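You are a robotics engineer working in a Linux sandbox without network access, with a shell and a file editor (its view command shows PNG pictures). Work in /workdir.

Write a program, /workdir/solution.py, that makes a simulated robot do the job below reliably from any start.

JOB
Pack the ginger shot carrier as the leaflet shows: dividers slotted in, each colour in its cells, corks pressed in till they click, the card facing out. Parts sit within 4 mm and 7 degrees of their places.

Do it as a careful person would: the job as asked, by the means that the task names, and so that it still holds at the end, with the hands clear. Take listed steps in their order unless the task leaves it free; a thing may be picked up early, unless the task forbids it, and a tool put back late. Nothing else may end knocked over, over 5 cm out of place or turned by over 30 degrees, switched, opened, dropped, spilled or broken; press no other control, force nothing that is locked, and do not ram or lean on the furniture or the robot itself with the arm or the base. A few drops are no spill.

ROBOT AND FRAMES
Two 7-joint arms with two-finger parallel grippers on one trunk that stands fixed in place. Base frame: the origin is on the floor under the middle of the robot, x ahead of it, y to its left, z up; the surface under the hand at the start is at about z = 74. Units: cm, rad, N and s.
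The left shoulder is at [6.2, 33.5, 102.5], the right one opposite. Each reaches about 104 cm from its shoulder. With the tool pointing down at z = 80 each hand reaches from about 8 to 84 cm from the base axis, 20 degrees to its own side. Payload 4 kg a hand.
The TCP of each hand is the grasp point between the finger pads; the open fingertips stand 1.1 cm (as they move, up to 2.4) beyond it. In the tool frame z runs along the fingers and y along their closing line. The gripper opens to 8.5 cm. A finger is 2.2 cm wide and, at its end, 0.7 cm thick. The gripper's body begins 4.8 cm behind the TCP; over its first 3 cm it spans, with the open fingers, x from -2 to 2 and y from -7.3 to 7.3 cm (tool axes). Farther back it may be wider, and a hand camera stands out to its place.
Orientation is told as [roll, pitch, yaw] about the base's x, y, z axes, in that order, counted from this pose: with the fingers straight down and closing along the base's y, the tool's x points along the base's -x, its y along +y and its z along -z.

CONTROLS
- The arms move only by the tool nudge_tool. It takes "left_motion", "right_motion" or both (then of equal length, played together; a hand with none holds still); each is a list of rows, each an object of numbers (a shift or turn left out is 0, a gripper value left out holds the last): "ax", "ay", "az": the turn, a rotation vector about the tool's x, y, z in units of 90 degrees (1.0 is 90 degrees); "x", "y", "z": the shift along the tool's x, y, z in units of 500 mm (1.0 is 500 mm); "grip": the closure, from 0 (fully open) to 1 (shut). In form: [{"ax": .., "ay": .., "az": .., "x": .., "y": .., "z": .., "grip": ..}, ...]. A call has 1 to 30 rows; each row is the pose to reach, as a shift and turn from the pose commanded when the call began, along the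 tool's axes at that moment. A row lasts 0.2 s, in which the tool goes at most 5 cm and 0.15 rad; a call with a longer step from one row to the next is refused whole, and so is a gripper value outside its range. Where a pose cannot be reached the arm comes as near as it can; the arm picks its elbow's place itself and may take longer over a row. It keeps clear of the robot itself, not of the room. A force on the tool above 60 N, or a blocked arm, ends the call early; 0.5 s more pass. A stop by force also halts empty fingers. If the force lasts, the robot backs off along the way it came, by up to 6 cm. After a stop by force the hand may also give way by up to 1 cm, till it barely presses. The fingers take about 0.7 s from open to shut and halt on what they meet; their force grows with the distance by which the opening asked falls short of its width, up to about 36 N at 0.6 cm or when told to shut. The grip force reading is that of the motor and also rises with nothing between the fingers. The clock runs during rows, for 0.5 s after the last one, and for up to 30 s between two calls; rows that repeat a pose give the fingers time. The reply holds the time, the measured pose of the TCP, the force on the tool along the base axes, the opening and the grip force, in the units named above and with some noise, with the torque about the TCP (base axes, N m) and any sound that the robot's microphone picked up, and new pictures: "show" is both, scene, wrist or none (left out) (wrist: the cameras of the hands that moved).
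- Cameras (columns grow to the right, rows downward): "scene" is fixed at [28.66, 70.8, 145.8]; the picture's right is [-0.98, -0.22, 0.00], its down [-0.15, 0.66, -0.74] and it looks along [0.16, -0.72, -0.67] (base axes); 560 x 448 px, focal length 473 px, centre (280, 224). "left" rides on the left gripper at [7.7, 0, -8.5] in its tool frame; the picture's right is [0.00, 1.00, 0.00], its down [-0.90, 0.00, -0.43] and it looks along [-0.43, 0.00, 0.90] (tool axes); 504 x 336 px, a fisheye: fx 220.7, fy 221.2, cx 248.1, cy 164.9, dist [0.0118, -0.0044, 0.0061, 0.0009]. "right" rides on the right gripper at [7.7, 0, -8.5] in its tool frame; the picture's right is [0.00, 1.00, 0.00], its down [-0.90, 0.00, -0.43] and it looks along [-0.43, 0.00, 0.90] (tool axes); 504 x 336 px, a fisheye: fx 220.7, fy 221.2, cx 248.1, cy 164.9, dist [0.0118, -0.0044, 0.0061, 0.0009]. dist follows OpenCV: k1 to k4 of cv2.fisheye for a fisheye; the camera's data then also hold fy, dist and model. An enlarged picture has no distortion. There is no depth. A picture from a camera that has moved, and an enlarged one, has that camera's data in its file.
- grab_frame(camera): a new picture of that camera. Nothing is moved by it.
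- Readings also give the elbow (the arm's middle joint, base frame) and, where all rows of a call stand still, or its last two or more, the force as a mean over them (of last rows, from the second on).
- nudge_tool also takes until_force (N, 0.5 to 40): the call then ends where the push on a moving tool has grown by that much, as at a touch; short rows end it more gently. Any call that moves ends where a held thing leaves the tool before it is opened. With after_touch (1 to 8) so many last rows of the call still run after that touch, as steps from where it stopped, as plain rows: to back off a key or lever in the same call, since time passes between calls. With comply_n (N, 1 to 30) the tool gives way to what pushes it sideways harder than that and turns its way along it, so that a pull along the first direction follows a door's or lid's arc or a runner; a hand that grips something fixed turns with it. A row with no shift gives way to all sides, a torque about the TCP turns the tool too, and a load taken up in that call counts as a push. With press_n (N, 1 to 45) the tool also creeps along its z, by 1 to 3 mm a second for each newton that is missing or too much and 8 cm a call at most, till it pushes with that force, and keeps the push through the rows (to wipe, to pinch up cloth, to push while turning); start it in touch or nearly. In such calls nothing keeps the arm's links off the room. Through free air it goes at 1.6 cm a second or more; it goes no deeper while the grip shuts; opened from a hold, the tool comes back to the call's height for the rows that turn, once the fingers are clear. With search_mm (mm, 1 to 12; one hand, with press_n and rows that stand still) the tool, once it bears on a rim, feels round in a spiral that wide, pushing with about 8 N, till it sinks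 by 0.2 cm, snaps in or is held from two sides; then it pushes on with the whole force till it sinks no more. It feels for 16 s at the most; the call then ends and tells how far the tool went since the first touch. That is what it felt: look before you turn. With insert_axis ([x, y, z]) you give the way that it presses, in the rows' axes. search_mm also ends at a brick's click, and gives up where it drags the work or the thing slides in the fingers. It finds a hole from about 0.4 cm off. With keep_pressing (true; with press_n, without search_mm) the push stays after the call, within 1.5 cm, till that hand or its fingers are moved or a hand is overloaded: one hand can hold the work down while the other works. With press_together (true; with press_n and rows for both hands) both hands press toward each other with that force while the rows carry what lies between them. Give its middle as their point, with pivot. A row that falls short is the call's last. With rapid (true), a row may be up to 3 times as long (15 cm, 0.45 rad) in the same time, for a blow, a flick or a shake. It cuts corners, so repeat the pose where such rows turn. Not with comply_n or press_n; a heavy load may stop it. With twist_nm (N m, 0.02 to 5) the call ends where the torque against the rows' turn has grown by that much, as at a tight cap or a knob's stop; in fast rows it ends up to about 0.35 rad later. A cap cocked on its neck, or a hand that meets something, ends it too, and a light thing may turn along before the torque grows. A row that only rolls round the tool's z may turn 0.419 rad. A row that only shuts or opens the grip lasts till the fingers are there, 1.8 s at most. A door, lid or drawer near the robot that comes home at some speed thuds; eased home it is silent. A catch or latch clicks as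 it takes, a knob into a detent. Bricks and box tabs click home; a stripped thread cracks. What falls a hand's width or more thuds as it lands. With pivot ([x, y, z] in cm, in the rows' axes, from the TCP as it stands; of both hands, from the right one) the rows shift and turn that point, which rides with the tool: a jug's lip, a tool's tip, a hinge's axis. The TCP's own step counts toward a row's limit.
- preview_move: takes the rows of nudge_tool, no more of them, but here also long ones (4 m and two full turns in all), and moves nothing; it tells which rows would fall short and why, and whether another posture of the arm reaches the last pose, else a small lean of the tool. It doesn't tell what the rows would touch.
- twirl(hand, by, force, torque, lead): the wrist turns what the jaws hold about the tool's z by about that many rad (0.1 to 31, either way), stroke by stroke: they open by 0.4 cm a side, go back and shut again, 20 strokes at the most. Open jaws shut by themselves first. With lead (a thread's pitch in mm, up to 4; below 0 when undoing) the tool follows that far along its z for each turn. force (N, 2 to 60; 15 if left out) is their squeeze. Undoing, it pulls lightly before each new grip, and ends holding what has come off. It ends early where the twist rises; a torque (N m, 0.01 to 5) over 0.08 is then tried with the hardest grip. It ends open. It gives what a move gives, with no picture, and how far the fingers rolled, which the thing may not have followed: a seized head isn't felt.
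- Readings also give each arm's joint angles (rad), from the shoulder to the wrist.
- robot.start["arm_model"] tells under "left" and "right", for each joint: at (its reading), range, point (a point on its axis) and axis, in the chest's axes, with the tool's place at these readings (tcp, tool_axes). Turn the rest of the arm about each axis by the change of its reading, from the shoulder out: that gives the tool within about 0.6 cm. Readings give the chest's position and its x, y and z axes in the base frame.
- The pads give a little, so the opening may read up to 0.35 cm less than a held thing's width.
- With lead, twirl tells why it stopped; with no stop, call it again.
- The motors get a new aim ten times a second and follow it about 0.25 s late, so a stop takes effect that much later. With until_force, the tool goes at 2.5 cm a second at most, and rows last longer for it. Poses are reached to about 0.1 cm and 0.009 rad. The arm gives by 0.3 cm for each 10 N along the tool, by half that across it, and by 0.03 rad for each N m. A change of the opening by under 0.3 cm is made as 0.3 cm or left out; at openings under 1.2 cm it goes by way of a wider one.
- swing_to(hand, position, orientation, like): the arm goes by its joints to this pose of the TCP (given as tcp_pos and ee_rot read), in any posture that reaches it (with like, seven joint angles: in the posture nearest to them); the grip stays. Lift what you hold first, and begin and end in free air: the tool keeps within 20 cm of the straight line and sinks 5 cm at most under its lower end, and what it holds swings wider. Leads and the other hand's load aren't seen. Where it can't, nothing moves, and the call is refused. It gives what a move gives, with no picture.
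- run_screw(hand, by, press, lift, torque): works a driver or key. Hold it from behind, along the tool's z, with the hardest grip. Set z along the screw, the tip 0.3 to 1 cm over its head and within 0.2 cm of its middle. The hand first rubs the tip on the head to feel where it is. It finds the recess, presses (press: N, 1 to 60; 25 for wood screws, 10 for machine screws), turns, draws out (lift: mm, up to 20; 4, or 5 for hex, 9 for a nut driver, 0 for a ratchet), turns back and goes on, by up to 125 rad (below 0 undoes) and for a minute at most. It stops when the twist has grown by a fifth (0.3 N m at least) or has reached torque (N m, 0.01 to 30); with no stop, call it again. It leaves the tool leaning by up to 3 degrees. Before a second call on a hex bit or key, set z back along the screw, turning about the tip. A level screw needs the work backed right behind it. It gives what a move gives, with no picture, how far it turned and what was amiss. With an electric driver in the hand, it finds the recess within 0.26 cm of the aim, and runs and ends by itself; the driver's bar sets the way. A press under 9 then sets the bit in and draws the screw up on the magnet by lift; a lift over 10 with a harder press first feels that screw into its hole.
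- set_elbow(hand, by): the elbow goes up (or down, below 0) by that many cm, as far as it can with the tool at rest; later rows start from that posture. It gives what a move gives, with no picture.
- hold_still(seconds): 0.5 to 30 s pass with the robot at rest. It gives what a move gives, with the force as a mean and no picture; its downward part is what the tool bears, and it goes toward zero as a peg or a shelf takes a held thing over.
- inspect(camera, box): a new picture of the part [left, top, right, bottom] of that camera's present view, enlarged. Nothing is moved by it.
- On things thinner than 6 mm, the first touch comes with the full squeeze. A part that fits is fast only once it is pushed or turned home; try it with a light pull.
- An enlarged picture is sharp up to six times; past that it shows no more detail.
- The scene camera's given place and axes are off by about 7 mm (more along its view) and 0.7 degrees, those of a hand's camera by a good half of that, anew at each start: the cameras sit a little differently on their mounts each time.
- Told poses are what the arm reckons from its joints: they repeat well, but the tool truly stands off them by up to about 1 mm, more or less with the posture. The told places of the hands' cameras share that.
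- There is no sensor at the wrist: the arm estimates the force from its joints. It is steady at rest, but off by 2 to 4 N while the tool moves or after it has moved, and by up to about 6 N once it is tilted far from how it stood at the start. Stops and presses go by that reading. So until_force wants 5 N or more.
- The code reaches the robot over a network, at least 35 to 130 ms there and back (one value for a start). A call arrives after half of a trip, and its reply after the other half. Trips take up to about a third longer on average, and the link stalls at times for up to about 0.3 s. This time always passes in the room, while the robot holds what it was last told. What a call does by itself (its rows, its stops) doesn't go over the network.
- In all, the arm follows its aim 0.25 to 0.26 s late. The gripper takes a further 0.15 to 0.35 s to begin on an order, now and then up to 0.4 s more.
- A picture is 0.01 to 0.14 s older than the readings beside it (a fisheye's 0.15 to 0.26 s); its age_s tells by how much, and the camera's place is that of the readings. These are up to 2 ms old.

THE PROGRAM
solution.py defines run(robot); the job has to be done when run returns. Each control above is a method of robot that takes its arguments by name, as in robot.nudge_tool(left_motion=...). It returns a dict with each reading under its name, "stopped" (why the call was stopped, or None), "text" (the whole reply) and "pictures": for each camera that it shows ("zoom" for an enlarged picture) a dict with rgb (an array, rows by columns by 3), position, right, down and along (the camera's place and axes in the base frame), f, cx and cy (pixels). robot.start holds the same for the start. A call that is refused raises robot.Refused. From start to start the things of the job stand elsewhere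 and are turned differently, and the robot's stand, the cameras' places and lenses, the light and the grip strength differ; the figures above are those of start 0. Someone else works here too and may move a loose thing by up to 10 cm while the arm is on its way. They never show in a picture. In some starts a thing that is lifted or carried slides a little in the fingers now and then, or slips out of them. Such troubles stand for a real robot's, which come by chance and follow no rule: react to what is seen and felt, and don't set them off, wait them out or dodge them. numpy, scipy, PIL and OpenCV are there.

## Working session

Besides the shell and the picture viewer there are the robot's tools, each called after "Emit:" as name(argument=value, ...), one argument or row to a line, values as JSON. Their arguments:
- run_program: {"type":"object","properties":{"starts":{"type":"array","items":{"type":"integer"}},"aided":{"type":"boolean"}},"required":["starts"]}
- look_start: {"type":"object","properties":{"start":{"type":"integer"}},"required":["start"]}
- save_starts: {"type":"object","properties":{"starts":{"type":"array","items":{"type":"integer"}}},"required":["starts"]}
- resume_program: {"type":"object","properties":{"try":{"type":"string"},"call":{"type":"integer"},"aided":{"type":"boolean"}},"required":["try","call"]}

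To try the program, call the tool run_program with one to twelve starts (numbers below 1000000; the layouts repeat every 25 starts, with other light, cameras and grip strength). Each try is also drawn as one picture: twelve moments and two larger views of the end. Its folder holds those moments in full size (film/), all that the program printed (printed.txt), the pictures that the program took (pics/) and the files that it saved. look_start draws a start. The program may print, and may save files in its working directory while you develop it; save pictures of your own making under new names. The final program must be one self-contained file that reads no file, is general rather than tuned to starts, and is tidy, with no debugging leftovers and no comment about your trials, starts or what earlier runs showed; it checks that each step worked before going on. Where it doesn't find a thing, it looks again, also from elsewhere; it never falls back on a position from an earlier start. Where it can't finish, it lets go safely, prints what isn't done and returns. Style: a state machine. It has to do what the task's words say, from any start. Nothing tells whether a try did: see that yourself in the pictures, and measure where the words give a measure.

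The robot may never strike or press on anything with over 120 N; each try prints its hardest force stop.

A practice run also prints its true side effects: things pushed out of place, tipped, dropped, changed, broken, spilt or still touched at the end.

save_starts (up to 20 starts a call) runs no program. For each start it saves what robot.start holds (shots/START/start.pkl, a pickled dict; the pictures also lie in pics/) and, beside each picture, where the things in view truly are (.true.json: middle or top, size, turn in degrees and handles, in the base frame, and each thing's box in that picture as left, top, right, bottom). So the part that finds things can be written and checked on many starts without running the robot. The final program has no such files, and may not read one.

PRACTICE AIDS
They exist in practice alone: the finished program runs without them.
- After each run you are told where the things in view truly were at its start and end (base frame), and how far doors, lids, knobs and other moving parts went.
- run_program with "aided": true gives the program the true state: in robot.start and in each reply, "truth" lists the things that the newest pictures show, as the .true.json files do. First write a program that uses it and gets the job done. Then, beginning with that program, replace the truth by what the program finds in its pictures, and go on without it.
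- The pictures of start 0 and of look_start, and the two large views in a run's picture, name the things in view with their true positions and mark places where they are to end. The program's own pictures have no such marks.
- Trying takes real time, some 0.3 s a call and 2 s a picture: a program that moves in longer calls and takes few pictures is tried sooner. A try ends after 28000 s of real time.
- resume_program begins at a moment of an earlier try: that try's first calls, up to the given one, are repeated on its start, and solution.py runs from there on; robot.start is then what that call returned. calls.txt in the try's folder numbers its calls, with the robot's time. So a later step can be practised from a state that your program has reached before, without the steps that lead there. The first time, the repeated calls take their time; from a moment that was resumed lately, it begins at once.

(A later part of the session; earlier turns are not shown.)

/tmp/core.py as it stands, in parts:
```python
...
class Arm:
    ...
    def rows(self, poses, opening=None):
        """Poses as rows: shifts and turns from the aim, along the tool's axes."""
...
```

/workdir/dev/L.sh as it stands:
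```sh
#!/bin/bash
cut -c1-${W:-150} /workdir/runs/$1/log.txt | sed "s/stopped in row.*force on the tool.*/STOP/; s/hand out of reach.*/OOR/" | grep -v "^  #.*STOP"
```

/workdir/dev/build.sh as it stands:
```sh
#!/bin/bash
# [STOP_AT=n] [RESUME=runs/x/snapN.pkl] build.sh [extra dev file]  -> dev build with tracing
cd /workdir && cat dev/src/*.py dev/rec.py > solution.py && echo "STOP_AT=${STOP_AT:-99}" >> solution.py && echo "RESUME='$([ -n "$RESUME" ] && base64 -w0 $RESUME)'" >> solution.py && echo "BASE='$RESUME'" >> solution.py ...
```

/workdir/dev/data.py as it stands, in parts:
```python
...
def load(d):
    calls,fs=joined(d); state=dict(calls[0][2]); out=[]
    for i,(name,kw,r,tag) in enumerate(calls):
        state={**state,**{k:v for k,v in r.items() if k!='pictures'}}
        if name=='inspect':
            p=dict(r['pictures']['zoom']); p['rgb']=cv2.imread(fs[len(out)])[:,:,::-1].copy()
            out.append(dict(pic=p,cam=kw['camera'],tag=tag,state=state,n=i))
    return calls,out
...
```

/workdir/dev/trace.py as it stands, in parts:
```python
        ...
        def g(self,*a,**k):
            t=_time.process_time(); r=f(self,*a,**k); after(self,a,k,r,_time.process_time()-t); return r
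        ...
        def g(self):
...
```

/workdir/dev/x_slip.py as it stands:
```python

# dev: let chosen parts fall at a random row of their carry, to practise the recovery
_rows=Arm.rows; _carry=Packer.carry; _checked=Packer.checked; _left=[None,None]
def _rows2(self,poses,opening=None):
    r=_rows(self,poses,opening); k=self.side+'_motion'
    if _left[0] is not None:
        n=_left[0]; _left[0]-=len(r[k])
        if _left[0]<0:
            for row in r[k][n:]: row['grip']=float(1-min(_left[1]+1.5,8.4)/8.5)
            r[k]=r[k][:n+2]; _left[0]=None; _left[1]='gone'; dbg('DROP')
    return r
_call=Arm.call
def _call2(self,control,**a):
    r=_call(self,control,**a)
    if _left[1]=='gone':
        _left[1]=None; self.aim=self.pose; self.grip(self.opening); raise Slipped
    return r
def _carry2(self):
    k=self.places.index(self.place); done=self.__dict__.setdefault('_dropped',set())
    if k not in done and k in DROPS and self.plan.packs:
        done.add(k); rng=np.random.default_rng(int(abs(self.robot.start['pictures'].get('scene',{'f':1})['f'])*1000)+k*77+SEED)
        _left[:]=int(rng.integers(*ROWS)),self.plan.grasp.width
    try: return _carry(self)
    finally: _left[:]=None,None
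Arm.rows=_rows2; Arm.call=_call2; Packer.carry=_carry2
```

Emit:
run_program(
  starts=[2,7,11,17],
  aided=true,
)

```text
start 2: the program ran to its end; ended at 454 s after 364 calls; force stops 0; side effects: none; picture: runs/035_start2/film.png
truly, at the start (base frame, cm): short divider middle [48.0, 39.0, 78.1], turned -90.0 degrees; short divider middle [48.0, 25.0, 78.1], turned -90.0 degrees; handle divider middle [57.0, 32.0, 81.2], turned -90.0 degrees; ginger shot bottle middle [30.6, 9.9, 79.6], turned -121.0 degrees; ginger shot bottle middle [36.2, 44.9, 79.6], turned 39.0 degrees; turmeric shot bottle middle [29.3, -5.8, 79.6], turned 96.0 degrees; turmeric shot bottle middle [30.8, -13.0, 79.6], turned -176.0 degrees; beetroot shot bottle middle [52.6, 22.3, 79.6], turned -165.0 degrees; beetroot shot bottle middle [49.0, -22.4, 79.6], turned -79.0 degrees; label card middle [57.5, 6.0, 77.6], turned -90.0 degrees; cork stopper middle [38.9, -15.1, 76.3], turned -20.0 degrees; cork stopper middle [26.0, -20.1, 76.3], turned 88.0 degrees; cork stopper middle [33.7, -30.7, 76.3], turned 52.0 degrees; cork stopper middle [38.5, -21.2, 76.3], turned -105.0 degrees; cork stopper middle [42.7, -32.0, 76.3], turned -11.0 degrees; cork stopper middle [63.5, -30.1, 75.2], turned 73.0 degrees
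truly, at the end (base frame, cm): short divider middle [43.0, 3.5, 78.7], turned 0.0 degrees; short divider middle [42.9, 8.6, 78.7], turned -180.0 degrees; handle divider middle [43.0, 6.1, 81.8], turned -90.0 degrees; ginger shot bottle middle [30.6, 9.9, 79.6], turned -121.0 degrees; ginger shot bottle middle [36.2, 44.9, 79.6], turned 39.0 degrees; turmeric shot bottle middle [29.3, -5.8, 79.6], turned 96.0 degrees; turmeric shot bottle middle [30.8, -13.0, 79.6], turned -176.0 degrees; beetroot shot bottle middle [52.6, 22.3, 79.6], turned -165.0 degrees; beetroot shot bottle middle [49.0, -22.4, 79.6], turned -79.0 degrees; label card middle [57.5, 6.0, 77.6], turned -90.0 degrees; cork stopper middle [38.9, -15.1, 76.3], turned -20.0 degrees; cork stopper middle [26.0, -20.1, 76.3], turned 88.0 degrees; cork stopper middle [33.7, -30.7, 76.3], turned 52.0 degrees; cork stopper middle [38.5, -21.2, 76.3], turned -105.0 degrees; cork stopper middle [42.7, -32.0, 76.3], turned -11.0 degrees; cork stopper middle [63.5, -30.1, 75.2], turned 73.0 degrees
The short divider slipped out of the fingers.
The short divider slipped out of the fingers.
The handle divider slipped out of the fingers.
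Not done: ginger bottle, ginger bottle, turmeric bottle, turmeric bottle, beetroot bottle, beetroot bottle, cork, cork, cork, cork, cork, cork, card

start 7: the program ran to its end; ended at 659 s after 395 calls; force stops 0; side effects: none; picture: runs/035_start7/film.png
truly, at the start (base frame, cm): short divider middle [53.0, 39.0, 78.1], turned -90.0 degrees; short divider middle [53.0, 25.0, 78.1], turned -90.0 degrees; handle divider middle [62.0, 32.0, 81.2], turned -90.0 degrees; ginger shot bottle middle [36.5, 5.7, 79.6], turned 170.0 degrees; ginger shot bottle middle [32.9, 34.3, 79.6], turned 51.0 degrees; turmeric shot bottle middle [44.5, -24.2, 79.6], turned 21.0 degrees; turmeric shot bottle middle [50.0, -17.9, 79.6], turned -101.0 degrees; beetroot shot bottle middle [46.1, 29.8, 79.6], turned 72.0 degrees; beetroot shot bottle middle [54.0, -25.9, 79.6], turned -165.0 degrees; label card middle [62.5, 6.0, 77.6], turned -90.0 degrees; cork stopper middle [30.5, -9.3, 76.3], turned -22.0 degrees; cork stopper middle [68.7, -13.0, 75.4], turned -91.0 degrees; cork stopper middle [38.9, -10.8, 76.3], turned 72.0 degrees; cork stopper middle [72.7, -22.9, 75.3], turned 120.0 degrees; cork stopper middle [43.6, -30.8, 76.3], turned -44.0 degrees; cork stopper middle [45.4, -36.7, 75.4], turned 172.0 degrees
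truly, at the end (base frame, cm): short divider middle [48.0, 3.4, 78.7], turned -180.0 degrees; short divider middle [48.1, 8.5, 78.7], turned 0.0 degrees; handle divider middle [48.0, 6.0, 81.8], turned 90.0 degrees; ginger shot bottle middle [36.5, 5.7, 79.6], turned 170.0 degrees; ginger shot bottle middle [32.9, 34.3, 79.6], turned 51.0 degrees; turmeric shot bottle middle [44.5, -24.2, 79.6], turned 21.0 degrees; turmeric shot bottle middle [50.0, -17.9, 79.6], turned -101.0 degrees; beetroot shot bottle middle [46.1, 29.8, 79.6], turned 73.0 degrees; beetroot shot bottle middle [54.0, -25.9, 79.6], turned -165.0 degrees; label card middle [62.5, 6.0, 77.6], turned -90.0 degrees; cork stopper middle [30.5, -9.3, 76.3], turned -22.0 degrees; cork stopper middle [68.7, -13.0, 75.4], turned -91.0 degrees; cork stopper middle [38.9, -10.8, 76.3], turned 72.0 degrees; cork stopper middle [72.7, -22.9, 75.3], turned 120.0 degrees; cork stopper middle [43.6, -30.8, 76.3], turned -44.0 degrees; cork stopper middle [45.4, -36.7, 75.4], turned 172.0 degrees
The short divider slipped out of the fingers.
The handle divider slipped out of the fingers.
Not done: ginger bottle, ginger bottle, turmeric bottle, turmeric bottle, beetroot bottle, beetroot bottle, cork, cork, cork, cork, cork, cork, card

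start 11: the program ran to its end; ended at 349 s after 248 calls; force stops 0; side effects: none; picture: runs/035_start11/film.png
truly, at the start (base frame, cm): short divider middle [48.0, 34.0, 78.1], turned -90.0 degrees; short divider middle [48.0, 20.0, 78.1], turned -90.0 degrees; handle divider middle [57.0, 27.0, 81.2], turned -90.0 degrees; ginger shot bottle middle [27.3, 7.0, 79.6], turned -109.0 degrees; ginger shot bottle middle [27.1, 27.8, 79.6], turned -119.0 degrees; turmeric shot bottle middle [28.2, -8.6, 79.6], turned 111.0 degrees; turmeric shot bottle middle [29.1, -17.7, 79.6], turned 118.0 degrees; beetroot shot bottle middle [40.5, 21.4, 79.6], turned 115.0 degrees; beetroot shot bottle middle [30.2, -26.1, 79.6], turned 55.0 degrees; label card middle [57.5, 1.0, 77.6], turned -90.0 degrees; cork stopper middle [50.9, -41.4, 75.3], turned 20.0 degrees; cork stopper middle [41.0, -23.1, 76.3], turned -107.0 degrees; cork stopper middle [42.6, -34.9, 76.3], turned 43.0 degrees; cork stopper middle [49.9, -35.9, 76.3], turned -98.0 degrees; cork stopper middle [63.5, -33.6, 75.2], turned -79.0 degrees; cork stopper middle [51.6, -22.3, 76.3], turned 74.0 degrees
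truly, at the end (base frame, cm): short divider middle [43.0, -1.5, 78.7], turned -180.0 degrees; short divider middle [43.0, 3.6, 78.7], turned -180.0 degrees; handle divider middle [43.1, 1.1, 81.8], turned 90.0 degrees; ginger shot bottle middle [27.3, 7.0, 79.6], turned -109.0 degrees; ginger shot bottle middle [27.1, 27.8, 79.6], turned -119.0 degrees; turmeric shot bottle middle [28.2, -8.6, 79.6], turned 111.0 degrees; turmeric shot bottle middle [29.1, -17.7, 79.6], turned 118.0 degrees; beetroot shot bottle middle [40.5, 21.4, 79.6], turned 115.0 degrees; beetroot shot bottle middle [30.2, -26.1, 79.6], turned 55.0 degrees; label card middle [57.5, 1.0, 77.6], turned -90.0 degrees; cork stopper middle [50.9, -41.4, 75.3], turned 20.0 degrees; cork stopper middle [41.0, -23.1, 76.3], turned -107.0 degrees; cork stopper middle [42.6, -34.9, 76.3], turned 43.0 degrees; cork stopper middle [49.9, -35.9, 76.3], turned -98.0 degrees; cork stopper middle [63.5, -33.6, 75.2], turned -79.0 degrees; cork stopper middle [51.6, -22.3, 76.3], turned 74.0 degrees
The short divider slipped out of the fingers.
The handle divider slipped out of the fingers.
Not done: ginger bottle, ginger bottle, turmeric bottle, turmeric bottle, beetroot bottle, beetroot bottle, cork, cork, cork, cork, cork, cork, card

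start 17: the program ran to its end; ended at 425 s after 296 calls; force stops 0; side effects: none; picture: runs/035_start17/film.png
truly, at the start (base frame, cm): short divider middle [53.0, 39.0, 78.1], turned -90.0 degrees; short divider middle [53.0, 25.0, 78.1], turned -90.0 degrees; handle divider middle [62.0, 32.0, 81.2], turned -90.0 degrees; ginger shot bottle middle [34.4, 2.5, 79.6], turned -33.0 degrees; ginger shot bottle middle [66.3, 34.5, 79.6], turned -174.0 degrees; turmeric shot bottle middle [55.6, -31.3, 79.6], turned 68.0 degrees; turmeric shot bottle middle [40.9, -15.3, 79.6], turned -87.0 degrees; beetroot shot bottle middle [36.1, -4.3, 79.6], turned -67.0 degrees; beetroot shot bottle middle [34.8, -23.4, 79.6], turned 162.0 degrees; label card middle [62.5, 6.0, 77.6], turned -90.0 degrees; cork stopper middle [49.2, -16.8, 76.3], turned -107.0 degrees; cork stopper middle [54.4, -21.6, 76.3], turned -38.0 degrees; cork stopper middle [64.2, -36.3, 75.3], turned 48.0 degrees; cork stopper middle [47.7, -32.5, 76.3], turned 5.0 degrees; cork stopper middle [39.4, -29.8, 76.3], turned -146.0 degrees; cork stopper middle [49.4, -22.2, 76.3], turned 104.0 degrees
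truly, at the end (base frame, cm): short divider middle [48.0, 3.4, 78.7], turned 180.0 degrees; short divider middle [48.0, 8.5, 78.7], turned 0.0 degrees; handle divider middle [48.0, 6.0, 81.8], turned 90.0 degrees; ginger shot bottle middle [34.4, 2.5, 79.6], turned -33.0 degrees; ginger shot bottle middle [66.3, 34.5, 79.6], turned -174.0 degrees; turmeric shot bottle middle [55.6, -31.3, 79.6], turned 68.0 degrees; turmeric shot bottle middle [40.9, -15.3, 79.6], turned -87.0 degrees; beetroot shot bottle middle [36.1, -4.3, 79.6], turned -67.0 degrees; beetroot shot bottle middle [34.8, -23.4, 79.6], turned 162.0 degrees; label card middle [62.5, 6.0, 77.6], turned -90.0 degrees; cork stopper middle [49.2, -16.8, 76.3], turned -107.0 degrees; cork stopper middle [54.4, -21.6, 76.3], turned -38.0 degrees; cork stopper middle [64.2, -36.3, 75.3], turned 48.0 degrees; cork stopper middle [47.7, -32.5, 76.3], turned 5.0 degrees; cork stopper middle [39.4, -29.8, 76.3], turned -146.0 degrees; cork stopper middle [49.4, -22.2, 76.3], turned 104.0 degrees
The short divider slipped out of the fingers.
The short divider slipped out of the fingers.
The handle divider slipped out of the fingers.
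Not done: ginger bottle, ginger bottle, turmeric bottle, turmeric bottle, beetroot bottle, beetroot bottle, cork, cork, cork, cork, cork, cork, card
```

```bash
cd /workdir/dev && for r in ../runs/035*; do echo "-- $r"; W=175 ./L.sh $(basename $r) | grep "^== \(choose\|set_down\|hand_over\|check\|press\|put_back\|grasp->S\|grasp->CH\)\|DROP\|Trace" | sed 's/ cpu[0-9.]*//; s/ m0\.[0-9]* grasp.*packs/ packs/; s/ goal.*//'; done
```

```text
-- ../runs/035_start11
== choose->GRASP #77 t98 [0] left shor[47.99 19.92 78.13] T0.0 packs=True
DROP
== choose->GRASP #102 t135 [0] left shor[47.96 34.07 78.12] T0.0 packs=True
== check->CHOOSE #131 t173 
== choose->GRASP #131 t173 [1] left shor[31.3  13.17 75.31] T89.4 packs=False HAND-OVER
== hand_over->CARRY #150 t210 
== check->CHOOSE #170 t233 
== choose->GRASP #170 t233 [2] left hand[57.   27.03 81.25] T0.0 packs=True
DROP
== choose->GRASP #194 t266 [2] left hand[50.83 14.25 78.57] T58.2 packs=False HAND-OVER
== hand_over->CARRY #213 t301 
== check->CHOOSE #247 t345 
-- ../runs/035_start17
== choose->GRASP #68 t80 [0] left shor[52.99 25.02 78.06] T0.0 packs=True
DROP
== choose->GRASP #124 t147 [0] left shor[52.96 38.97 78.06] T0.0 packs=True
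== check->CHOOSE #151 t184 
== choose->GRASP #151 t184 [1] left shor[43.27 26.91 75.28] T88.9 packs=False HAND-OVER
== hand_over->CARRY #170 t220 
DROP
== choose->GRASP #186 t241 [1] left shor[47.93 11.56 80.84] T91.3 packs=False HAND-OVER
== hand_over->CARRY #206 t283 
== check->CHOOSE #229 t313 
== choose->GRASP #229 t313 [2] left hand[62.04 32.02 81.18] T0.0 packs=True
DROP
== choose->GRASP #253 t344 [2] left hand[51.95 24.45 76.59] T89.6 packs=False HAND-OVER
== hand_over->CARRY #272 t381 
== check->CHOOSE #295 t421 
-- ../runs/035_start2
== choose->GRASP #77 t94 [0] left shor[48.04 25.02 78.03] T0.0 packs=True
DROP
== choose->GRASP #102 t129 [0] left shor[48.   39.2  78.03] T0.0 packs=True
== check->CHOOSE #141 t180 
== choose->GRASP #141 t180 [1] left shor[46.26 24.51 76.48] T98.0 packs=False HAND-OVER
== hand_over->CARRY #160 t218 
DROP
== choose->GRASP #176 t239 [1] left shor[42.88  8.63 81.43] T28.0 packs=True
== check->CHOOSE #212 t286 
== choose->GRASP #212 t286 [2] left hand[57.05 32.1  81.16] T0.0 packs=True
DROP
== choose->GRASP #329 t408 [2] left hand[48.82 16.75 81.15] T12.2 packs=True
== check->CHOOSE #363 t450 
-- ../runs/035_start7
== choose->GRASP #141 t218 [0] left shor[52.95 25.05 78.11] T0.0 packs=True
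DROP
== choose->GRASP #166 t271 [0] left shor[52.94 38.98 78.11] T0.0 packs=True
== check->CHOOSE #193 t312 
== choose->GRASP #193 t312 [1] left shor[48.71 20.89 75.29] T89.7 packs=False HAND-OVER
== hand_over->CARRY #212 t347 
== check->CHOOSE #259 t411 
== choose->GRASP #259 t411 [2] left hand[62.02 32.07 81.24] T0.1 packs=True
DROP
== choose->SURVEY #276 t437 
== choose->GRASP #315 t490 [2] left hand[47.51 33.35 80.47] T148.7 packs=False
== set_down->SEARCH #328 t528 
== choose->GRASP #351 t568 [2] left hand[34.31 21.03 75.28] T89.8 packs=False HAND-OVER
== hand_over->CARRY #371 t613 
== check->CHOOSE #394 t656 
```

```bash
cd /workdir; echo "DROPS=set(range(3,15)); ROWS=(2,16); SEED=1" > /tmp/x2.py; dev/build.sh dev/x_slip.py /tmp/x2.py
```

```text
2110 solution.py
```

Emit:
run_program(
  starts=[123,108,114,121,100,110],
  aided=true,
)

```text
start 123: the program ran to its end; ended at 481 s after 356 calls; force stops 0; side effects: none; picture: runs/036_start123/film.png
truly, at the start (base frame, cm): short divider middle [53.0, 39.0, 78.1], turned -90.0 degrees; short divider middle [53.0, 25.0, 78.1], turned -90.0 degrees; handle divider middle [62.0, 32.0, 81.2], turned -90.0 degrees; ginger shot bottle middle [31.4, -30.8, 79.6], turned 162.0 degrees; ginger shot bottle middle [37.2, 29.5, 79.6], turned 22.0 degrees; turmeric shot bottle middle [38.1, -33.7, 79.6], turned -18.0 degrees; turmeric shot bottle middle [30.2, 11.9, 79.6], turned 88.0 degrees; beetroot shot bottle middle [36.6, 3.3, 79.6], turned 7.0 degrees; beetroot shot bottle middle [51.1, -33.2, 79.6], turned -42.0 degrees; label card middle [62.5, 6.0, 77.6], turned -90.0 degrees; cork stopper middle [37.9, -8.4, 76.3], turned -161.0 degrees; cork stopper middle [65.6, -26.7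, 76.4], turned 134.0 degrees; cork stopper middle [47.6, -15.4, 76.3], turned -123.0 degrees; cork stopper middle [34.1, -23.6, 76.3], turned 99.0 degrees; cork stopper middle [54.3, -22.2, 76.3], turned 109.0 degrees; cork stopper middle [73.0, -34.0, 75.3], turned -91.0 degrees
truly, at the end (base frame, cm): short divider middle [48.0, 8.6, 78.7], turned 0.0 degrees; short divider middle [48.0, 3.5, 78.7], turned 0.0 degrees; handle divider middle [48.0, 6.1, 81.8], turned -90.0 degrees; ginger shot bottle middle [12.9, -11.5, 6.5], turned 128.0 degrees; ginger shot bottle middle [50.6, 11.0, 80.2], turned -114.0 degrees; turmeric shot bottle middle [38.1, -33.7, 79.6], turned -18.0 degrees; turmeric shot bottle middle [30.2, 11.9, 79.6], turned 88.0 degrees; beetroot shot bottle middle [36.6, 3.3, 79.6], turned 7.0 degrees; beetroot shot bottle middle [51.1, -33.2, 79.6], turned -42.0 degrees; label card middle [62.5, 6.0, 77.6], turned -90.0 degrees; cork stopper middle [37.9, -8.4, 76.3], turned -161.0 degrees; cork stopper middle [65.6, -26.7, 76.4], turned 134.0 degrees; cork stopper middle [47.6, -15.4, 76.3], turned -123.0 degrees; cork stopper middle [34.1, -23.6, 76.3], turned 99.0 degrees; cork stopper middle [54.3, -22.2, 76.3], turned 109.0 degrees; cork stopper middle [73.0, -34.0, 75.3], turned -91.0 degrees
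The short divider slipped out of the fingers.
The ginger bottle slipped out of the fingers.
The ginger bottle slipped out of the fingers.
Not done: ginger bottle, turmeric bottle, turmeric bottle, beetroot bottle, beetroot bottle, cork, cork, cork, cork, cork, cork, card

start 108: the program ran to its end; ended at 1331 s after 835 calls; force stops 0; side effects: none; picture: runs/036_start108/film.png
truly, at the start (base frame, cm): short divider middle [48.0, 34.0, 78.1], turned -90.0 degrees; short divider middle [48.0, 20.0, 78.1], turned -90.0 degrees; handle divider middle [57.0, 27.0, 81.2], turned -90.0 degrees; ginger shot bottle middle [27.9, 5.4, 79.6], turned -120.0 degrees; ginger shot bottle middle [53.0, 38.5, 79.6], turned -106.0 degrees; turmeric shot bottle middle [68.4, -27.3, 75.9], turned -89.0 degrees; turmeric shot bottle middle [31.3, -5.8, 79.6], turned -43.0 degrees; beetroot shot bottle middle [33.1, -13.6, 79.6], turned 162.0 degrees; beetroot shot bottle middle [25.8, -23.6, 79.6], turned 114.0 degrees; label card middle [57.5, 1.0, 77.6], turned -90.0 degrees; cork stopper middle [46.7, -25.5, 76.3], turned 59.0 degrees; cork stopper middle [52.2, -39.5, 76.3], turned 154.0 degrees; cork stopper middle [25.3, -9.9, 76.3], turned 25.0 degrees; cork stopper middle [52.8, -29.3, 76.3], turned -32.0 degrees; cork stopper middle [38.0, -37.5, 76.3], turned 54.0 degrees; cork stopper middle [61.5, -43.0, 75.2], turned -151.0 degrees
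truly, at the end (base frame, cm): short divider middle [43.1, 3.7, 78.7], turned -180.0 degrees; short divider middle [43.1, -1.5, 78.7], turned 0.0 degrees; handle divider middle [43.0, 1.1, 81.8], turned -90.0 degrees; ginger shot bottle middle [45.6, 6.2, 80.2], turned 62.0 degrees; ginger shot bottle middle [40.6, 6.2, 80.2], turned 157.0 degrees; turmeric shot bottle middle [40.6, 1.0, 80.2], turned 67.0 degrees; turmeric shot bottle middle [45.7, 1.2, 80.2], turned 144.0 degrees; beetroot shot bottle middle [45.7, -4.0, 80.2], turned 72.0 degrees; beetroot shot bottle middle [40.6, -3.9, 80.2], turned -72.0 degrees; label card middle [37.2, 1.0, 79.6], turned -90.0 degrees; cork stopper middle [40.6, 6.2, 84.9], turned -129.0 degrees; cork stopper middle [40.6, 1.0, 84.9], turned -86.0 degrees; cork stopper middle [45.6, 6.2, 84.9], turned -154.0 degrees; cork stopper middle [45.7, 1.2, 84.9], turned 134.0 degrees; cork stopper middle [45.7, -4.0, 84.9], turned 129.0 degrees; cork stopper middle [40.6, -3.9, 84.9], turned -42.0 degrees
The short divider slipped out of the fingers.
The ginger bottle slipped out of the fingers.
The ginger bottle slipped out of the fingers.
The turmeric bottle slipped out of the fingers.
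The turmeric bottle slipped out of the fingers.
The beetroot bottle slipped out of the fingers.
The beetroot bottle slipped out of the fingers.
The beetroot bottle slipped out of the fingers.
The cork slipped out of the fingers.
The cork slipped out of the fingers.
The cork slipped out of the fingers.
The cork slipped out of the fingers.
The cork slipped out of the fingers.
The cork slipped out of the fingers.
The carrier is packed.

start 114: the program ran to its end; ended at 1162 s after 758 calls; force stops 0; side effects: none; picture: runs/036_start114/film.png
truly, at the start (base frame, cm): short divider middle [58.0, 34.0, 78.1], turned -90.0 degrees; short divider middle [58.0, 20.0, 78.1], turned -90.0 degrees; handle divider middle [67.0, 27.0, 81.2], turned -90.0 degrees; ginger shot bottle middle [49.1, -20.5, 79.6], turned 142.0 degrees; ginger shot bottle middle [46.5, 24.6, 79.6], turned 89.0 degrees; turmeric shot bottle middle [57.3, -24.5, 79.6], turned -58.0 degrees; turmeric shot bottle middle [39.7, -31.1, 79.6], turned 4.0 degrees; beetroot shot bottle middle [48.1, 18.4, 79.6], turned 179.0 degrees; beetroot shot bottle middle [36.1, -24.4, 79.6], turned -144.0 degrees; label card middle [67.5, 1.0, 77.6], turned -90.0 degrees; cork stopper middle [50.8, -28.7, 76.3], turned -79.0 degrees; cork stopper middle [37.8, -6.9, 76.3], turned 147.0 degrees; cork stopper middle [40.8, -14.5, 76.3], turned 142.0 degrees; cork stopper middle [65.2, -46.7, 75.3], turned 24.0 degrees; cork stopper middle [59.0, -38.6, 76.3], turned -153.0 degrees; cork stopper middle [46.8, -36.4, 76.3], turned -161.0 degrees
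truly, at the end (base frame, cm): short divider middle [53.1, 3.6, 78.7], turned -180.0 degrees; short divider middle [53.1, -1.5, 78.7], turned 0.0 degrees; handle divider middle [53.1, 1.1, 81.8], turned -90.0 degrees; ginger shot bottle middle [55.6, 6.2, 80.2], turned 49.0 degrees; ginger shot bottle middle [50.7, 6.2, 80.2], turned -150.0 degrees; turmeric shot bottle middle [55.7, 1.2, 80.2], turned -142.0 degrees; turmeric shot bottle middle [50.6, 1.1, 80.2], turned 178.0 degrees; beetroot shot bottle middle [55.6, -4.0, 80.2], turned -101.0 degrees; beetroot shot bottle middle [50.7, -3.9, 80.2], turned -55.0 degrees; label card middle [47.2, 1.1, 79.6], turned -90.0 degrees; cork stopper middle [50.7, 6.2, 84.9], turned 105.0 degrees; cork stopper middle [55.6, -4.0, 84.9], turned 180.0 degrees; cork stopper middle [55.6, 6.2, 84.9], turned -38.0 degrees; cork stopper middle [50.7, -3.9, 84.9], turned -51.0 degrees; cork stopper middle [50.6, 1.1, 84.9], turned 0.0 degrees; cork stopper middle [55.7, 1.2, 84.9], turned 39.0 degrees
The short divider slipped out of the fingers.
The ginger bottle slipped out of the fingers.
The ginger bottle slipped out of the fingers.
The ginger bottle slipped out of the fingers.
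The turmeric bottle slipped out of the fingers.
The turmeric bottle slipped out of the fingers.
The beetroot bottle slipped out of the fingers.
The beetroot bottle slipped out of the fingers.
The cork slipped out of the fingers.
The cork slipped out of the fingers.
The cork slipped out of the fingers.
The cork slipped out of the fingers.
The cork slipped out of the fingers.
The cork slipped out of the fingers.
The cork slipped out of the fingers.
The carrier is packed.

start 121: the program ran to its end; ended at 1128 s after 736 calls; force stops 0; side effects: none; picture: runs/036_start121/film.png
truly, at the start (base frame, cm): short divider middle [58.0, 29.0, 78.1], turned -90.0 degrees; short divider middle [58.0, 15.0, 78.1], turned -90.0 degrees; handle divider middle [67.0, 22.0, 81.2], turned -90.0 degrees; ginger shot bottle middle [36.8, -24.7, 79.6], turned 61.0 degrees; ginger shot bottle middle [35.5, 28.1, 79.6], turned -151.0 degrees; turmeric shot bottle middle [37.9, -12.1, 79.6], turned -177.0 degrees; turmeric shot bottle middle [36.5, -1.2, 79.6], turned -83.0 degrees; beetroot shot bottle middle [50.5, 21.6, 79.6], turned 17.0 degrees; beetroot shot bottle middle [58.2, -31.6, 79.6], turned 92.0 degrees; label card middle [67.5, -4.0, 77.6], turned -90.0 degrees; cork stopper middle [42.9, -29.7, 76.3], turned 156.0 degrees; cork stopper middle [73.4, -37.2, 75.2], turned 151.0 degrees; cork stopper middle [59.6, -39.5, 76.3], turned -55.0 degrees; cork stopper middle [50.5, -33.9, 76.3], turned -177.0 degrees; cork stopper middle [57.2, -24.9, 76.3], turned -106.0 degrees; cork stopper middle [42.6, -43.9, 76.3], turned -137.0 degrees
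truly, at the end (base frame, cm): short divider middle [53.2, -1.4, 78.7], turned -180.0 degrees; short divider middle [53.2, -6.5, 78.7], turned 0.0 degrees; handle divider middle [53.1, -4.0, 81.8], turned -90.0 degrees; ginger shot bottle middle [55.7, 1.2, 80.2], turned -32.0 degrees; ginger shot bottle middle [50.6, 1.1, 80.2], turned 117.0 degrees; turmeric shot bottle middle [55.7, -3.9, 80.2], turned 99.0 degrees; turmeric shot bottle middle [50.7, -3.9, 80.2], turned 36.0 degrees; beetroot shot bottle middle [55.6, -8.9, 80.2], turned 108.0 degrees; beetroot shot bottle middle [50.7, -9.0, 80.2], turned 178.0 degrees; label card middle [47.2, -3.8, 79.6], turned -90.0 degrees; cork stopper middle [50.6, 1.1, 84.9], turned -29.0 degrees; cork stopper middle [50.7, -9.0, 84.9], turned 64.0 degrees; cork stopper middle [50.7, -3.9, 84.9], turned 161.0 degrees; cork stopper middle [55.7, -3.9, 84.9], turned 6.0 degrees; cork stopper middle [55.7, 1.2, 84.9], turned 99.0 degrees; cork stopper middle [55.6, -8.9, 84.9], turned 51.0 degrees
The ginger bottle slipped out of the fingers.
The ginger bottle slipped out of the fingers.
The turmeric bottle slipped out of the fingers.
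The turmeric bottle slipped out of the fingers.
The beetroot bottle slipped out of the fingers.
The beetroot bottle slipped out of the fingers.
The cork slipped out of the fingers.
The cork slipped out of the fingers.
The cork slipped out of the fingers.
The cork slipped out of the fingers.
The cork slipped out of the fingers.
The cork slipped out of the fingers.
The carrier is packed.

start 100: the program ran to its end; ended at 1585 s after 1017 calls; force stops 0; side effects: none; picture: runs/036_start100/film.png
truly, at the start (base frame, cm): short divider middle [48.0, 34.0, 78.1], turned -90.0 degrees; short divider middle [48.0, 20.0, 78.1], turned -90.0 degrees; handle divider middle [57.0, 27.0, 81.2], turned -90.0 degrees; ginger shot bottle middle [40.4, -27.6, 79.6], turned -174.0 degrees; ginger shot bottle middle [38.2, 38.0, 79.6], turned 78.0 degrees; turmeric shot bottle middle [50.1, -32.3, 79.6], turned -113.0 degrees; turmeric shot bottle middle [51.3, -20.8, 79.6], turned -69.0 degrees; beetroot shot bottle middle [27.5, 22.3, 79.6], turned -174.0 degrees; beetroot shot bottle middle [34.3, -26.0, 79.6], turned -96.0 degrees; label card middle [57.5, 1.0, 77.6], turned -90.0 degrees; cork stopper middle [49.9, -37.6, 76.3], turned -4.0 degrees; cork stopper middle [63.1, -24.8, 75.3], turned 133.0 degrees; cork stopper middle [69.0, -33.0, 75.3], turned 80.0 degrees; cork stopper middle [25.4, -22.6, 76.3], turned 11.0 degrees; cork stopper middle [36.4, -42.1, 75.4], turned -170.0 degrees; cork stopper middle [66.2, -19.8, 75.3], turned -43.0 degrees
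truly, at the end (base frame, cm): short divider middle [43.1, 3.6, 78.7], turned 0.0 degrees; short divider middle [43.1, -1.5, 78.7], turned 180.0 degrees; handle divider middle [43.0, 1.0, 81.8], turned -90.0 degrees; ginger shot bottle middle [45.6, 6.2, 80.2], turned 100.0 degrees; ginger shot bottle middle [40.6, 6.3, 80.2], turned -9.0 degrees; turmeric shot bottle middle [40.6, 1.1, 80.2], turned 72.0 degrees; turmeric shot bottle middle [45.7, 1.1, 80.2], turned -158.0 degrees; beetroot shot bottle middle [45.6, -4.0, 80.2], turned 129.0 degrees; beetroot shot bottle middle [40.6, -3.9, 80.2], turned 0.0 degrees; label card middle [37.1, 1.0, 79.6], turned -90.0 degrees; cork stopper middle [40.6, 6.3, 84.9], turned -125.0 degrees; cork stopper middle [40.6, 1.1, 84.9], turned -101.0 degrees; cork stopper middle [45.7, 1.1, 84.9], turned 167.0 degrees; cork stopper middle [45.6, 6.2, 84.9], turned -170.0 degrees; cork stopper middle [45.6, -4.0, 84.9], turned -162.0 degrees; cork stopper middle [40.6, -3.9, 84.9], turned 161.0 degrees
The ginger bottle slipped out of the fingers.
The ginger bottle slipped out of the fingers.
The turmeric bottle slipped out of the fingers.
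The turmeric bottle slipped out of the fingers.
The beetroot bottle slipped out of the fingers.
The beetroot bottle slipped out of the fingers.
The beetroot bottle slipped out of the fingers.
The cork slipped out of the fingers.
The cork slipped out of the fingers.
The cork slipped out of the fingers.
The cork slipped out of the fingers.
The cork slipped out of the fingers.
The cork slipped out of the fingers.
The carrier is packed.

start 110: the program ran to its end; ended at 645 s after 439 calls; force stops 0; side effects: gs bottle3 on the floor; picture: runs/036_start110/film.png
truly, at the start (base frame, cm): short divider middle [58.0, 34.0, 78.1], turned -90.0 degrees; short divider middle [58.0, 20.0, 78.1], turned -90.0 degrees; handle divider middle [67.0, 27.0, 81.2], turned -90.0 degrees; ginger shot bottle middle [45.9, -33.9, 79.6], turned 132.0 degrees; ginger shot bottle middle [50.5, 20.6, 79.6], turned -178.0 degrees; turmeric shot bottle middle [41.4, -4.8, 79.6], turned -138.0 degrees; turmeric shot bottle middle [78.5, -32.8, 75.9], turned -86.0 degrees; beetroot shot bottle middle [62.9, 47.9, 75.9], turned -4.0 degrees; beetroot shot bottle middle [45.0, -24.8, 79.6], turned -10.0 degrees; label card middle [67.5, 1.0, 77.6], turned -90.0 degrees; cork stopper middle [54.4, -29.4, 76.3], turned -67.0 degrees; cork stopper middle [36.9, -24.0, 76.3], turned 177.0 degrees; cork stopper middle [52.0, -37.4, 76.3], turned 166.0 degrees; cork stopper middle [46.9, -46.3, 75.3], turned 2.0 degrees; cork stopper middle [60.7, -19.7, 76.3], turned -179.0 degrees; cork stopper middle [57.4, -38.6, 76.3], turned 140.0 degrees
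truly, at the end (base frame, cm): short divider middle [53.0, 3.6, 78.7], turned -180.0 degrees; short divider middle [53.0, -1.5, 78.7], turned 0.0 degrees; handle divider middle [53.0, 1.1, 81.8], turned -90.0 degrees; ginger shot bottle middle [50.5, 6.1, 80.2], turned -140.0 degrees; ginger shot bottle middle [55.4, 6.1, 80.2], turned -13.0 degrees; turmeric shot bottle middle [55.5, 1.0, 80.2], turned 38.0 degrees; turmeric shot bottle middle [54.0, -7.0, 1.9], turned -166.0 degrees; beetroot shot bottle middle [62.9, 47.9, 75.9], turned -4.0 degrees; beetroot shot bottle middle [45.0, -24.8, 79.6], turned -10.0 degrees; label card middle [67.5, 1.0, 77.6], turned -90.0 degrees; cork stopper middle [54.4, -29.4, 76.3], turned -67.0 degrees; cork stopper middle [36.9, -24.0, 76.3], turned 177.0 degrees; cork stopper middle [52.0, -37.4, 76.3], turned 166.0 degrees; cork stopper middle [46.9, -46.3, 75.3], turned 2.0 degrees; cork stopper middle [60.7, -19.7, 76.3], turned -179.0 degrees; cork stopper middle [57.4, -38.6, 76.3], turned 140.0 degrees
The ginger bottle slipped out of the fingers.
The ginger bottle slipped out of the fingers.
The turmeric bottle slipped out of the fingers.
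The turmeric bottle slipped out of the fingers.
Not done: turmeric bottle, beetroot bottle, beetroot bottle, cork, cork, cork, cork, cork, cork, card
```

```bash
cd /workdir/dev; ./P res.py 036 | sed 's/The [a-z ]* slipped out of the fingers.|//g; s/#[0-9]* t[0-9.]* \[.heard: thud[^#]*//g' | cut -c1-520
```

```text
036_start100 t1585 study29 set9 search14  of the fingers.|The carrier is packed. :: study>SURVEY[None]#93 grasp>SEARCH[11]#545 study>SURVEY[11]#554 study>SURVEY[11]#595 study>SURVEY[11]#630 #886
036_start108 t1330 study23 set7 search15  of the fingers.|The carrier is packed. :: grasp>SEARCH[12]#631 cpu26.7:choose
036_start110 t645 study12 set2 search4 |Not done: turmeric bottle, beetroot bottle, beetroot bottle, cork, cork, cork, cork, cork, cork, card :: #343 study>SURVEY[6]#374 study>SURVEY[6]#399
036_start114 t1162 study20 set4 search15  of the fingers.|The carrier is packed. :: 
036_start121 t1128 study16 set4 search12  of the fingers.|The carrier is packed. :: 
036_start123 t481 study9 set0 search3  of the fingers.|Not done: ginger bottle, turmeric bottle, turmeric bottle, beetroot bottle, beetroot bottle, cork, cork, cork, cork, cork, cork, card :: #228 study>SURVEY[4]#260 study>SURVEY[4]#291 choose>SURVEY[4]#324
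```

```bash
cd /workdir/dev && cat > /tmp/t.py <<'E'
import pickle,glob,numpy as np,re
np.set_printoptions(precision=1,suppress=True,linewidth=200)
th=lambda r:(r['truth']['things'] if isinstance(r['truth'],dict) else r['truth'])
for d in sorted(glob.glob('/workdir/runs/036*')):
    C=pickle.load(open(d+'/calls.pkl','rb'))
    for i,(name,kw,r,tag) in enumerate(C):
        if tag=='carry' and name=='nudge_tool':
            h='left' if 'left_motion' in kw else 'right'; rows=kw[h+'_motion']
            if len(rows)==1 and 'grip' in rows[0] and C[i-1][3]=='carry':
                j=max(k for k in range(i) if C[k][3]=='grasp' and C[k][0]=='nudge_tool'); g=C[j][2]; p0=np.array(g[h+'_tcp_pos'])
                t0=min(th(C[j-2][2]),key=lambda t:np.linalg.norm((np.array(t['centre'])-p0)[:2]))
                if 'bottle' not in t0['name']: continue
                p=np.array(r[h+'_tcp_pos']); seen=[t for k in range(i+1,min(i+10,len(C))) if C[k][0]=='inspect' for t in th(C[k][2]) if t['name']==t0['name']]
                before=[t for k in range(i) if C[k][0]=='inspect' for t in th(C[k][2]) if t['name']==t0['name'] and np.linalg.norm(np.array(t['centre'])-t0['centre'])>.5]
                seen=[t for t in seen if not any(np.linalg.norm(np.array(t['centre'])-b['centre'])<.3 for b in before)]
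                print(d[-8:],i,t0['name'][:4],np.array(t0['centre']),'pitch %.1f'%g[h+'_ee_rot'][1],'->%.1f'%r[h+'_ee_rot'][1],'dyaw %.1f'%(r[h+'_ee_rot'][2]-g[h+'_ee_rot'][2]),'moved',p-p0,'landed',(np.array(seen[-1]['centre'])-t0['centre']-(p-p0)*[1,1,0],seen[-1]['tilt']) if seen else '?')
E
./P /tmp/t.py | sed 's/array//'
```

```text
start100 250 ging [ 40.4 -27.6  79.6] pitch 0.0 ->0.0 dyaw 0.0 moved [ 9.6 17.5 10.4] landed (([-0.1,  0.1,  0. ]), 0)
start100 284 ging [38.2 38.  79.6] pitch 0.0 ->0.0 dyaw 0.0 moved [  1.  -13.4   3. ] landed (([-0.1,  1.4,  0. ]), 0)
start100 317 turm [ 51.3 -20.8  79.6] pitch 0.0 ->0.0 dyaw 0.0 moved [0.7 7.7 2.9] landed (([-0.4, -2.4,  0. ]), 0)
start100 350 turm [ 50.1 -32.3  79.6] pitch -0.0 ->0.0 dyaw -0.0 moved [-0.5  1.8  3. ] landed (([ 0.5, -1.7,  0. ]), 0)
start100 384 beet [27.5 22.3 79.6] pitch -0.3 ->-0.3 dyaw -0.0 moved [ 1.  -3.9  2.8] landed (([-0.8,  3. ,  0. ]), 0)
start100 419 beet [ 34.3 -26.   79.6] pitch 0.0 ->0.0 dyaw 0.0 moved [ 3.1 11.4  2.9] landed (([-0.1, -0.5,  0. ]), 0)
start108 202 ging [27.9  5.4 79.6] pitch -0.0 ->-0.0 dyaw 0.0 moved [5.7 5.2 3. ] landed (([-1.7, -1.5,  0. ]), 0)
start108 237 ging [53.  38.5 79.6] pitch -0.0 ->-0.0 dyaw 0.0 moved [ -7.9 -20.4   3. ] landed (([-5.1,  2.6, -2.7]), 90)
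start108 297 turm [31.3 -5.8 79.6] pitch 0.0 ->0.0 dyaw 0.0 moved [2.7 5.9 6.8] landed (([ 0.2, -0.2,  0. ]), 0)
start108 369 turm [35.9 20.9 79.6] pitch -0.0 ->-0.0 dyaw -0.4 moved [  2.9 -12.8  14.1] landed (([-0.9,  6.8, -2.7]), 90)
start108 428 beet [ 33.1 -13.6  79.6] pitch 0.0 ->0.0 dyaw 0.0 moved [5.2 1.5 3. ] landed (([-1.4, -0.3,  0. ]), 0)
start108 486 beet [ 25.8 -23.6  79.6] pitch -0.3 ->-0.3 dyaw 0.0 moved [2.3 3.3 2.9] landed (([-0.6, -1. ,  0. ]), 0)
start110 201 ging [50.5 20.6 79.6] pitch -0.0 ->0.0 dyaw 0.3 moved [ 6.6 -8.7 14.1] landed (([0., 0., 0.]), 0)
start110 236 ging [ 45.9 -33.9  79.6] pitch -0.0 ->0.0 dyaw 0.4 moved [ 3.1 14.  14.1] landed (([-0.4, -0.5,  0. ]), 0)
start110 268 turm [41.4 -4.8 79.6] pitch 0.0 ->0.0 dyaw -0.0 moved [0.7 1.5 2.9] landed (([-0.6, -1.4,  0. ]), 0)
start110 336 turm [ 38.  -11.   79.6] pitch 0.0 ->0.0 dyaw -0.0 moved [2.5 5.2 3. ] landed (([ 13.5,  -1.2, -77.7]), 90)
start114 199 ging [ 49.1 -20.5  79.6] pitch 0.0 ->0.0 dyaw -0.0 moved [ 6.6  9.8 14.2] landed (([0.1, 0.1, 0. ]), 0)
start114 232 ging [46.5 24.6 79.6] pitch 0.0 ->0.0 dyaw 0.0 moved [ 1.6 -1.2 14.1] landed (([ 6.2,  2.8, -2.7]), 90)
start114 330 turm [ 57.3 -24.5  79.6] pitch -0.0 ->-0.0 dyaw 0.0 moved [ 3.9 13.4  2.9] landed (([-0.7, -2. ,  0. ]), 0)
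start114 363 turm [ 39.7 -31.1  79.6] pitch 0.0 ->0.0 dyaw -0.0 moved [12.3 15.5  3. ] landed (([-1.3, -1.6,  0. ]), 0)
start114 400 beet [48.1 18.4 79.6] pitch 0.0 ->0.0 dyaw 0.0 moved [ 4.8 -6.1 16.2] landed (([ 0.1, -0. ,  0. ]), 0)
start114 433 beet [ 36.1 -24.4  79.6] pitch 0.0 ->-0.0 dyaw 0.0 moved [9.7 6.7 3. ] landed (([-0.7, -0.7,  0. ]), 0)
start121 202 ging [ 36.8 -24.7  79.6] pitch 0.0 ->-0.0 dyaw 0.0 moved [8.2 5.6 2.9] landed (([-1.5, -1.1,  0. ]), 0)
start121 236 ging [35.5 28.1 79.6] pitch 0.0 ->-0.0 dyaw 0.0 moved [ 3.7 -6.7  2.8] landed (([-0.6,  1.2,  0. ]), 0)
start121 270 turm [36.5 -1.2 79.6] pitch 0.0 ->0.0 dyaw -0.0 moved [ 7.6 -1.1 12.3] landed (([-2. , -5.7, -2.7]), 90)
start121 327 turm [ 38.  -17.9  79.6] pitch 0.0 ->-0.0 dyaw 0.0 moved [2.9 7.3 3. ] landed (([-0.7, -1.9,  0. ]), 0)
start121 366 beet [50.5 21.6 79.6] pitch 0.0 ->0.0 dyaw 0.0 moved [  7.6 -13.6  12.4] landed (([ 0., -0.,  0.]), 0)
start121 400 beet [ 58.2 -31.6  79.6] pitch 0.0 ->0.0 dyaw 0.0 moved [-11.    6.5   2.9] landed (([ 2. , -1.2,  0. ]), 0)
start123 188 ging [37.2 29.5 79.6] pitch -0.0 ->0.0 dyaw 0.0 moved [ 9.7 -6.5  3. ] landed (([-1.7,  1.3,  0. ]), 0)
start123 221 ging [ 31.4 -30.8  79.6] pitch -0.3 ->-0.3 dyaw -0.0 moved [-9.5 23.6  2.9] landed (([ -9. ,  -4.3, -73.1]), 90)
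```

```bash
cd /workdir/dev && W=330 ./L.sh 036_start100 | awk '/== check->CHOOSE #5[0-3]/{f=1} f' | sed 's/ca(.*be([^)]*)//' | cut -c1-190 | head -34; W=330 ./L.sh 036_start108 | grep -B6 -A6 "grasp->SEARCH #631" | cut -c1-190
```

```text
== check->CHOOSE #539 t821 cpu0.0 
== choose->GRASP #539 t821 cpu1.9 [11] right cork[ 66.14 -19.78  75.27] T180.0 m0.76 grasp[ 65.82 -20.97  76.57   0.    -0.79  -4.97] o4.4 packs=False goal[ 42.53 -17.48  76.32] T1.57 yaw-3.
   fit#542 cork[ 66.07 -19.85  75.27] T180.0 m0.76 |err[-0.13 -0.05 -0.03] T180 d[-0.07 -0.08 -0.  ] rot[-0.   -0.    0.18]
   fit#544 cork[ 66.04 -19.89  75.27] T180.0 m0.09 |err[-0.16 -0.09 -0.03] T180 d[-0.03 -0.04 -0.  ] rot[0.   0.   0.01]
== grasp->SEARCH #545 t836 cpu0.1 
== search->STUDY #554 t858 cpu0.4 
== study->SURVEY #554 t858 cpu13.0 ca(58,1|0.54) co(37,-43|0.67 T89) co(69,-33|0.81 T180) co(65,-24|0.75 T60)
== survey->STUDY #586 t897 cpu0.7 
== study->STUDY #595 t918 cpu10.3 [ 66.14 -19.74  74.53]
== study->SURVEY #595 t918 cpu15.2 ca(57,1|0.60) co(37,-43|0.73 T89) co(69,-33|0.84 T180) co(65,-24|0.71 T60)
== survey->STUDY #621 t956 cpu0.7 
== study->STUDY #630 t976 cpu9.7 [ 66.15 -19.77  74.35]
== study->SURVEY #630 t976 cpu16.3 ca(57,1|0.56) co(37,-43|0.64 T89) co(69,-33|0.84 T180) co(65,-24|0.75 T60)
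== survey->STUDY #662 t1019 cpu0.6 
== study->CHOOSE #662 t1019 cpu14.2 ca(57,1|0.63) co(37,-43|0.64 T89) co(69,-33|0.91 T180) co(65,-24|0.76 T60)
== choose->GRASP #662 t1019 cpu3.7 [11] right cork[ 68.97 -32.94  75.25] T180.0 m0.91 grasp[ 68.65 -31.74  76.57   0.    -0.79  -1.31] o4.4 packs=False goal[ 44.57 -32.97  76.32] T1.57 yaw-1
   fit#665 cork[ 69.   -32.93  75.25] T180.0 m0.70 |err[ 0.    0.07 -0.05] T180 d[ 0.03  0.01 -0.  ] rot[ 0.    0.   -1.85]
   fit#667 cork[ 69.02 -32.93  75.24] T180.0 m0.79 |err[ 0.02  0.07 -0.06] T180 d[ 0.02 -0.   -0.  ] rot[-0.    0.   -1.99]
   grip#669 0.00 -> 2.73 f39.9
== grasp->CARRY #669 t1049 cpu0.1 
== carry->SET_DOWN #671 t1055 cpu0.0 
   fit#672 cork[ 44.3  -31.59  78.12] T90.4 m0.83 |err[-0.    0.11 -0.08] T90 d[ 0.04  0.04 -0.11] rot[ 0.07  0.01 -0.  ]
   move#674 e[ 0.01  0.03  0.17 -0.2  -0.23 -0.4 ] F[ 0.6 -0.7  6.9] M[-0.23 -0.13  0.01] o2.73 None
   grip#675 3.68 -> 3.72 f0.1
   fit#677 cork[ 43.99 -31.78  76.32] T90.0 m0.81 |err[-0.01  0.12 -0.08] T90 d[-0.24 -0.06  0.  ] rot[-0.01 -0.   -0.16]
== set_down->CHOOSE #677 t1060 cpu0.1 
== choose->GRASP #677 t1060 cpu0.2 [11] right cork[ 43.99 -31.78  76.32] T90.0 m0.91 grasp[ 43.52 -30.    77.57   0.    -0.79  -1.31] o4.4 packs=False goal[ 44.02 -30.95  74.94] T0.00 yaw-1.
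   fit#680 cork[ 44.   -31.93  76.32] T90.0 m0.72 |err[-0.   -0.03 -0.08] T90 d[ 0.01 -0.15 -0.  ] rot[-0.   -0.   -0.69]
   fit#682 cork[ 43.94 -31.74  76.32] T90.0 m0.73 |err[-0.06  0.16 -0.08] T90 d[-0.05  0.19 -0.  ] rot[ 0.    0.   -1.01]
   grip#684 0.00 -> 2.79 f39.7
== grasp->CARRY #684 t1071 cpu0.1 
== carry->SET_DOWN #686 t1077 cpu0.0 
   fit#687 cork[ 44.04 -30.91  77.97] T0.3 m0.89 |err[ 0.04  0.09 -0.03] T0 d[ 0.04  0.04 -0.19] rot[ 0.73  0.2  -0.  ]
   move#689 e[ 0.   -0.01  0.17 -0.   -0.33 -0.02] F[ 0.5 -0.5  2.6] M[ 0.03 -0.18  0.18] o2.79 STOP
   press#626 at[45.86  1.3  88.52] F[-1.8 -3.7 29.8] o0.0
== press->CHECK #627 t958 cpu0.0 
   fit#628 cork[45.7   1.17 84.86] T0.2 m0.81 |err[ 0.1  -0.03 -0.04] T0 d[0.02 0.06 0.06] rot[-0.27 -0.15  0.03]
== check->CHOOSE #628 t958 cpu0.0 
== choose->GRASP #628 t958 cpu0.3 [12] right cork[ 37.95 -37.53  76.16] T0.0 m0.79 grasp[ 37.95 -37.53  78.5    0.     0.    -3.14] o4.4 packs=True goal[40.5   0.98 83.5 ] T0.00 yaw0.00
   fit#630 cork[ 37.58 -38.43  76.16] T0.0 m0.10 |err[ 5.58 -7.13 -0.14] T0 d[-0.37 -0.9   0.  ] rot[-0.   -0.   -0.99]
== grasp->SEARCH #631 t962 cpu0.1 
== search->STUDY #638 t970 cpu0.1 
== study->CHOOSE #638 t970 cpu0.3 ca(58,1|0.53) co(52,-39|0.73) co(61,-44|0.78 T61) co(32,-31|0.81)
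== choose->GRASP #638 t970 cpu1.6 [12] right cork[ 31.76 -31.07  76.17] T0.0 m0.81 grasp[ 32.27 -31.07  78.43   0.    -0.3   -3.14] o4.4 packs=True goal[40.5   0.98 83.5 ] T0.00 yaw0.00
   fit#640 cork[ 31.78 -31.08  76.17] T0.0 m0.83 |err[-0.02  0.02 -0.13] T0 d[ 0.02 -0.01  0.  ] rot[-0.   -0.01  0.4 ]
   fit#642 cork[ 31.72 -31.08  76.17] T0.0 m0.89 |err[-0.08  0.02 -0.13] T0 d[-0.06 -0.    0.  ] rot[-0.  -0.   1.8]
   grip#644 0.00 -> 2.72 f29.7
```

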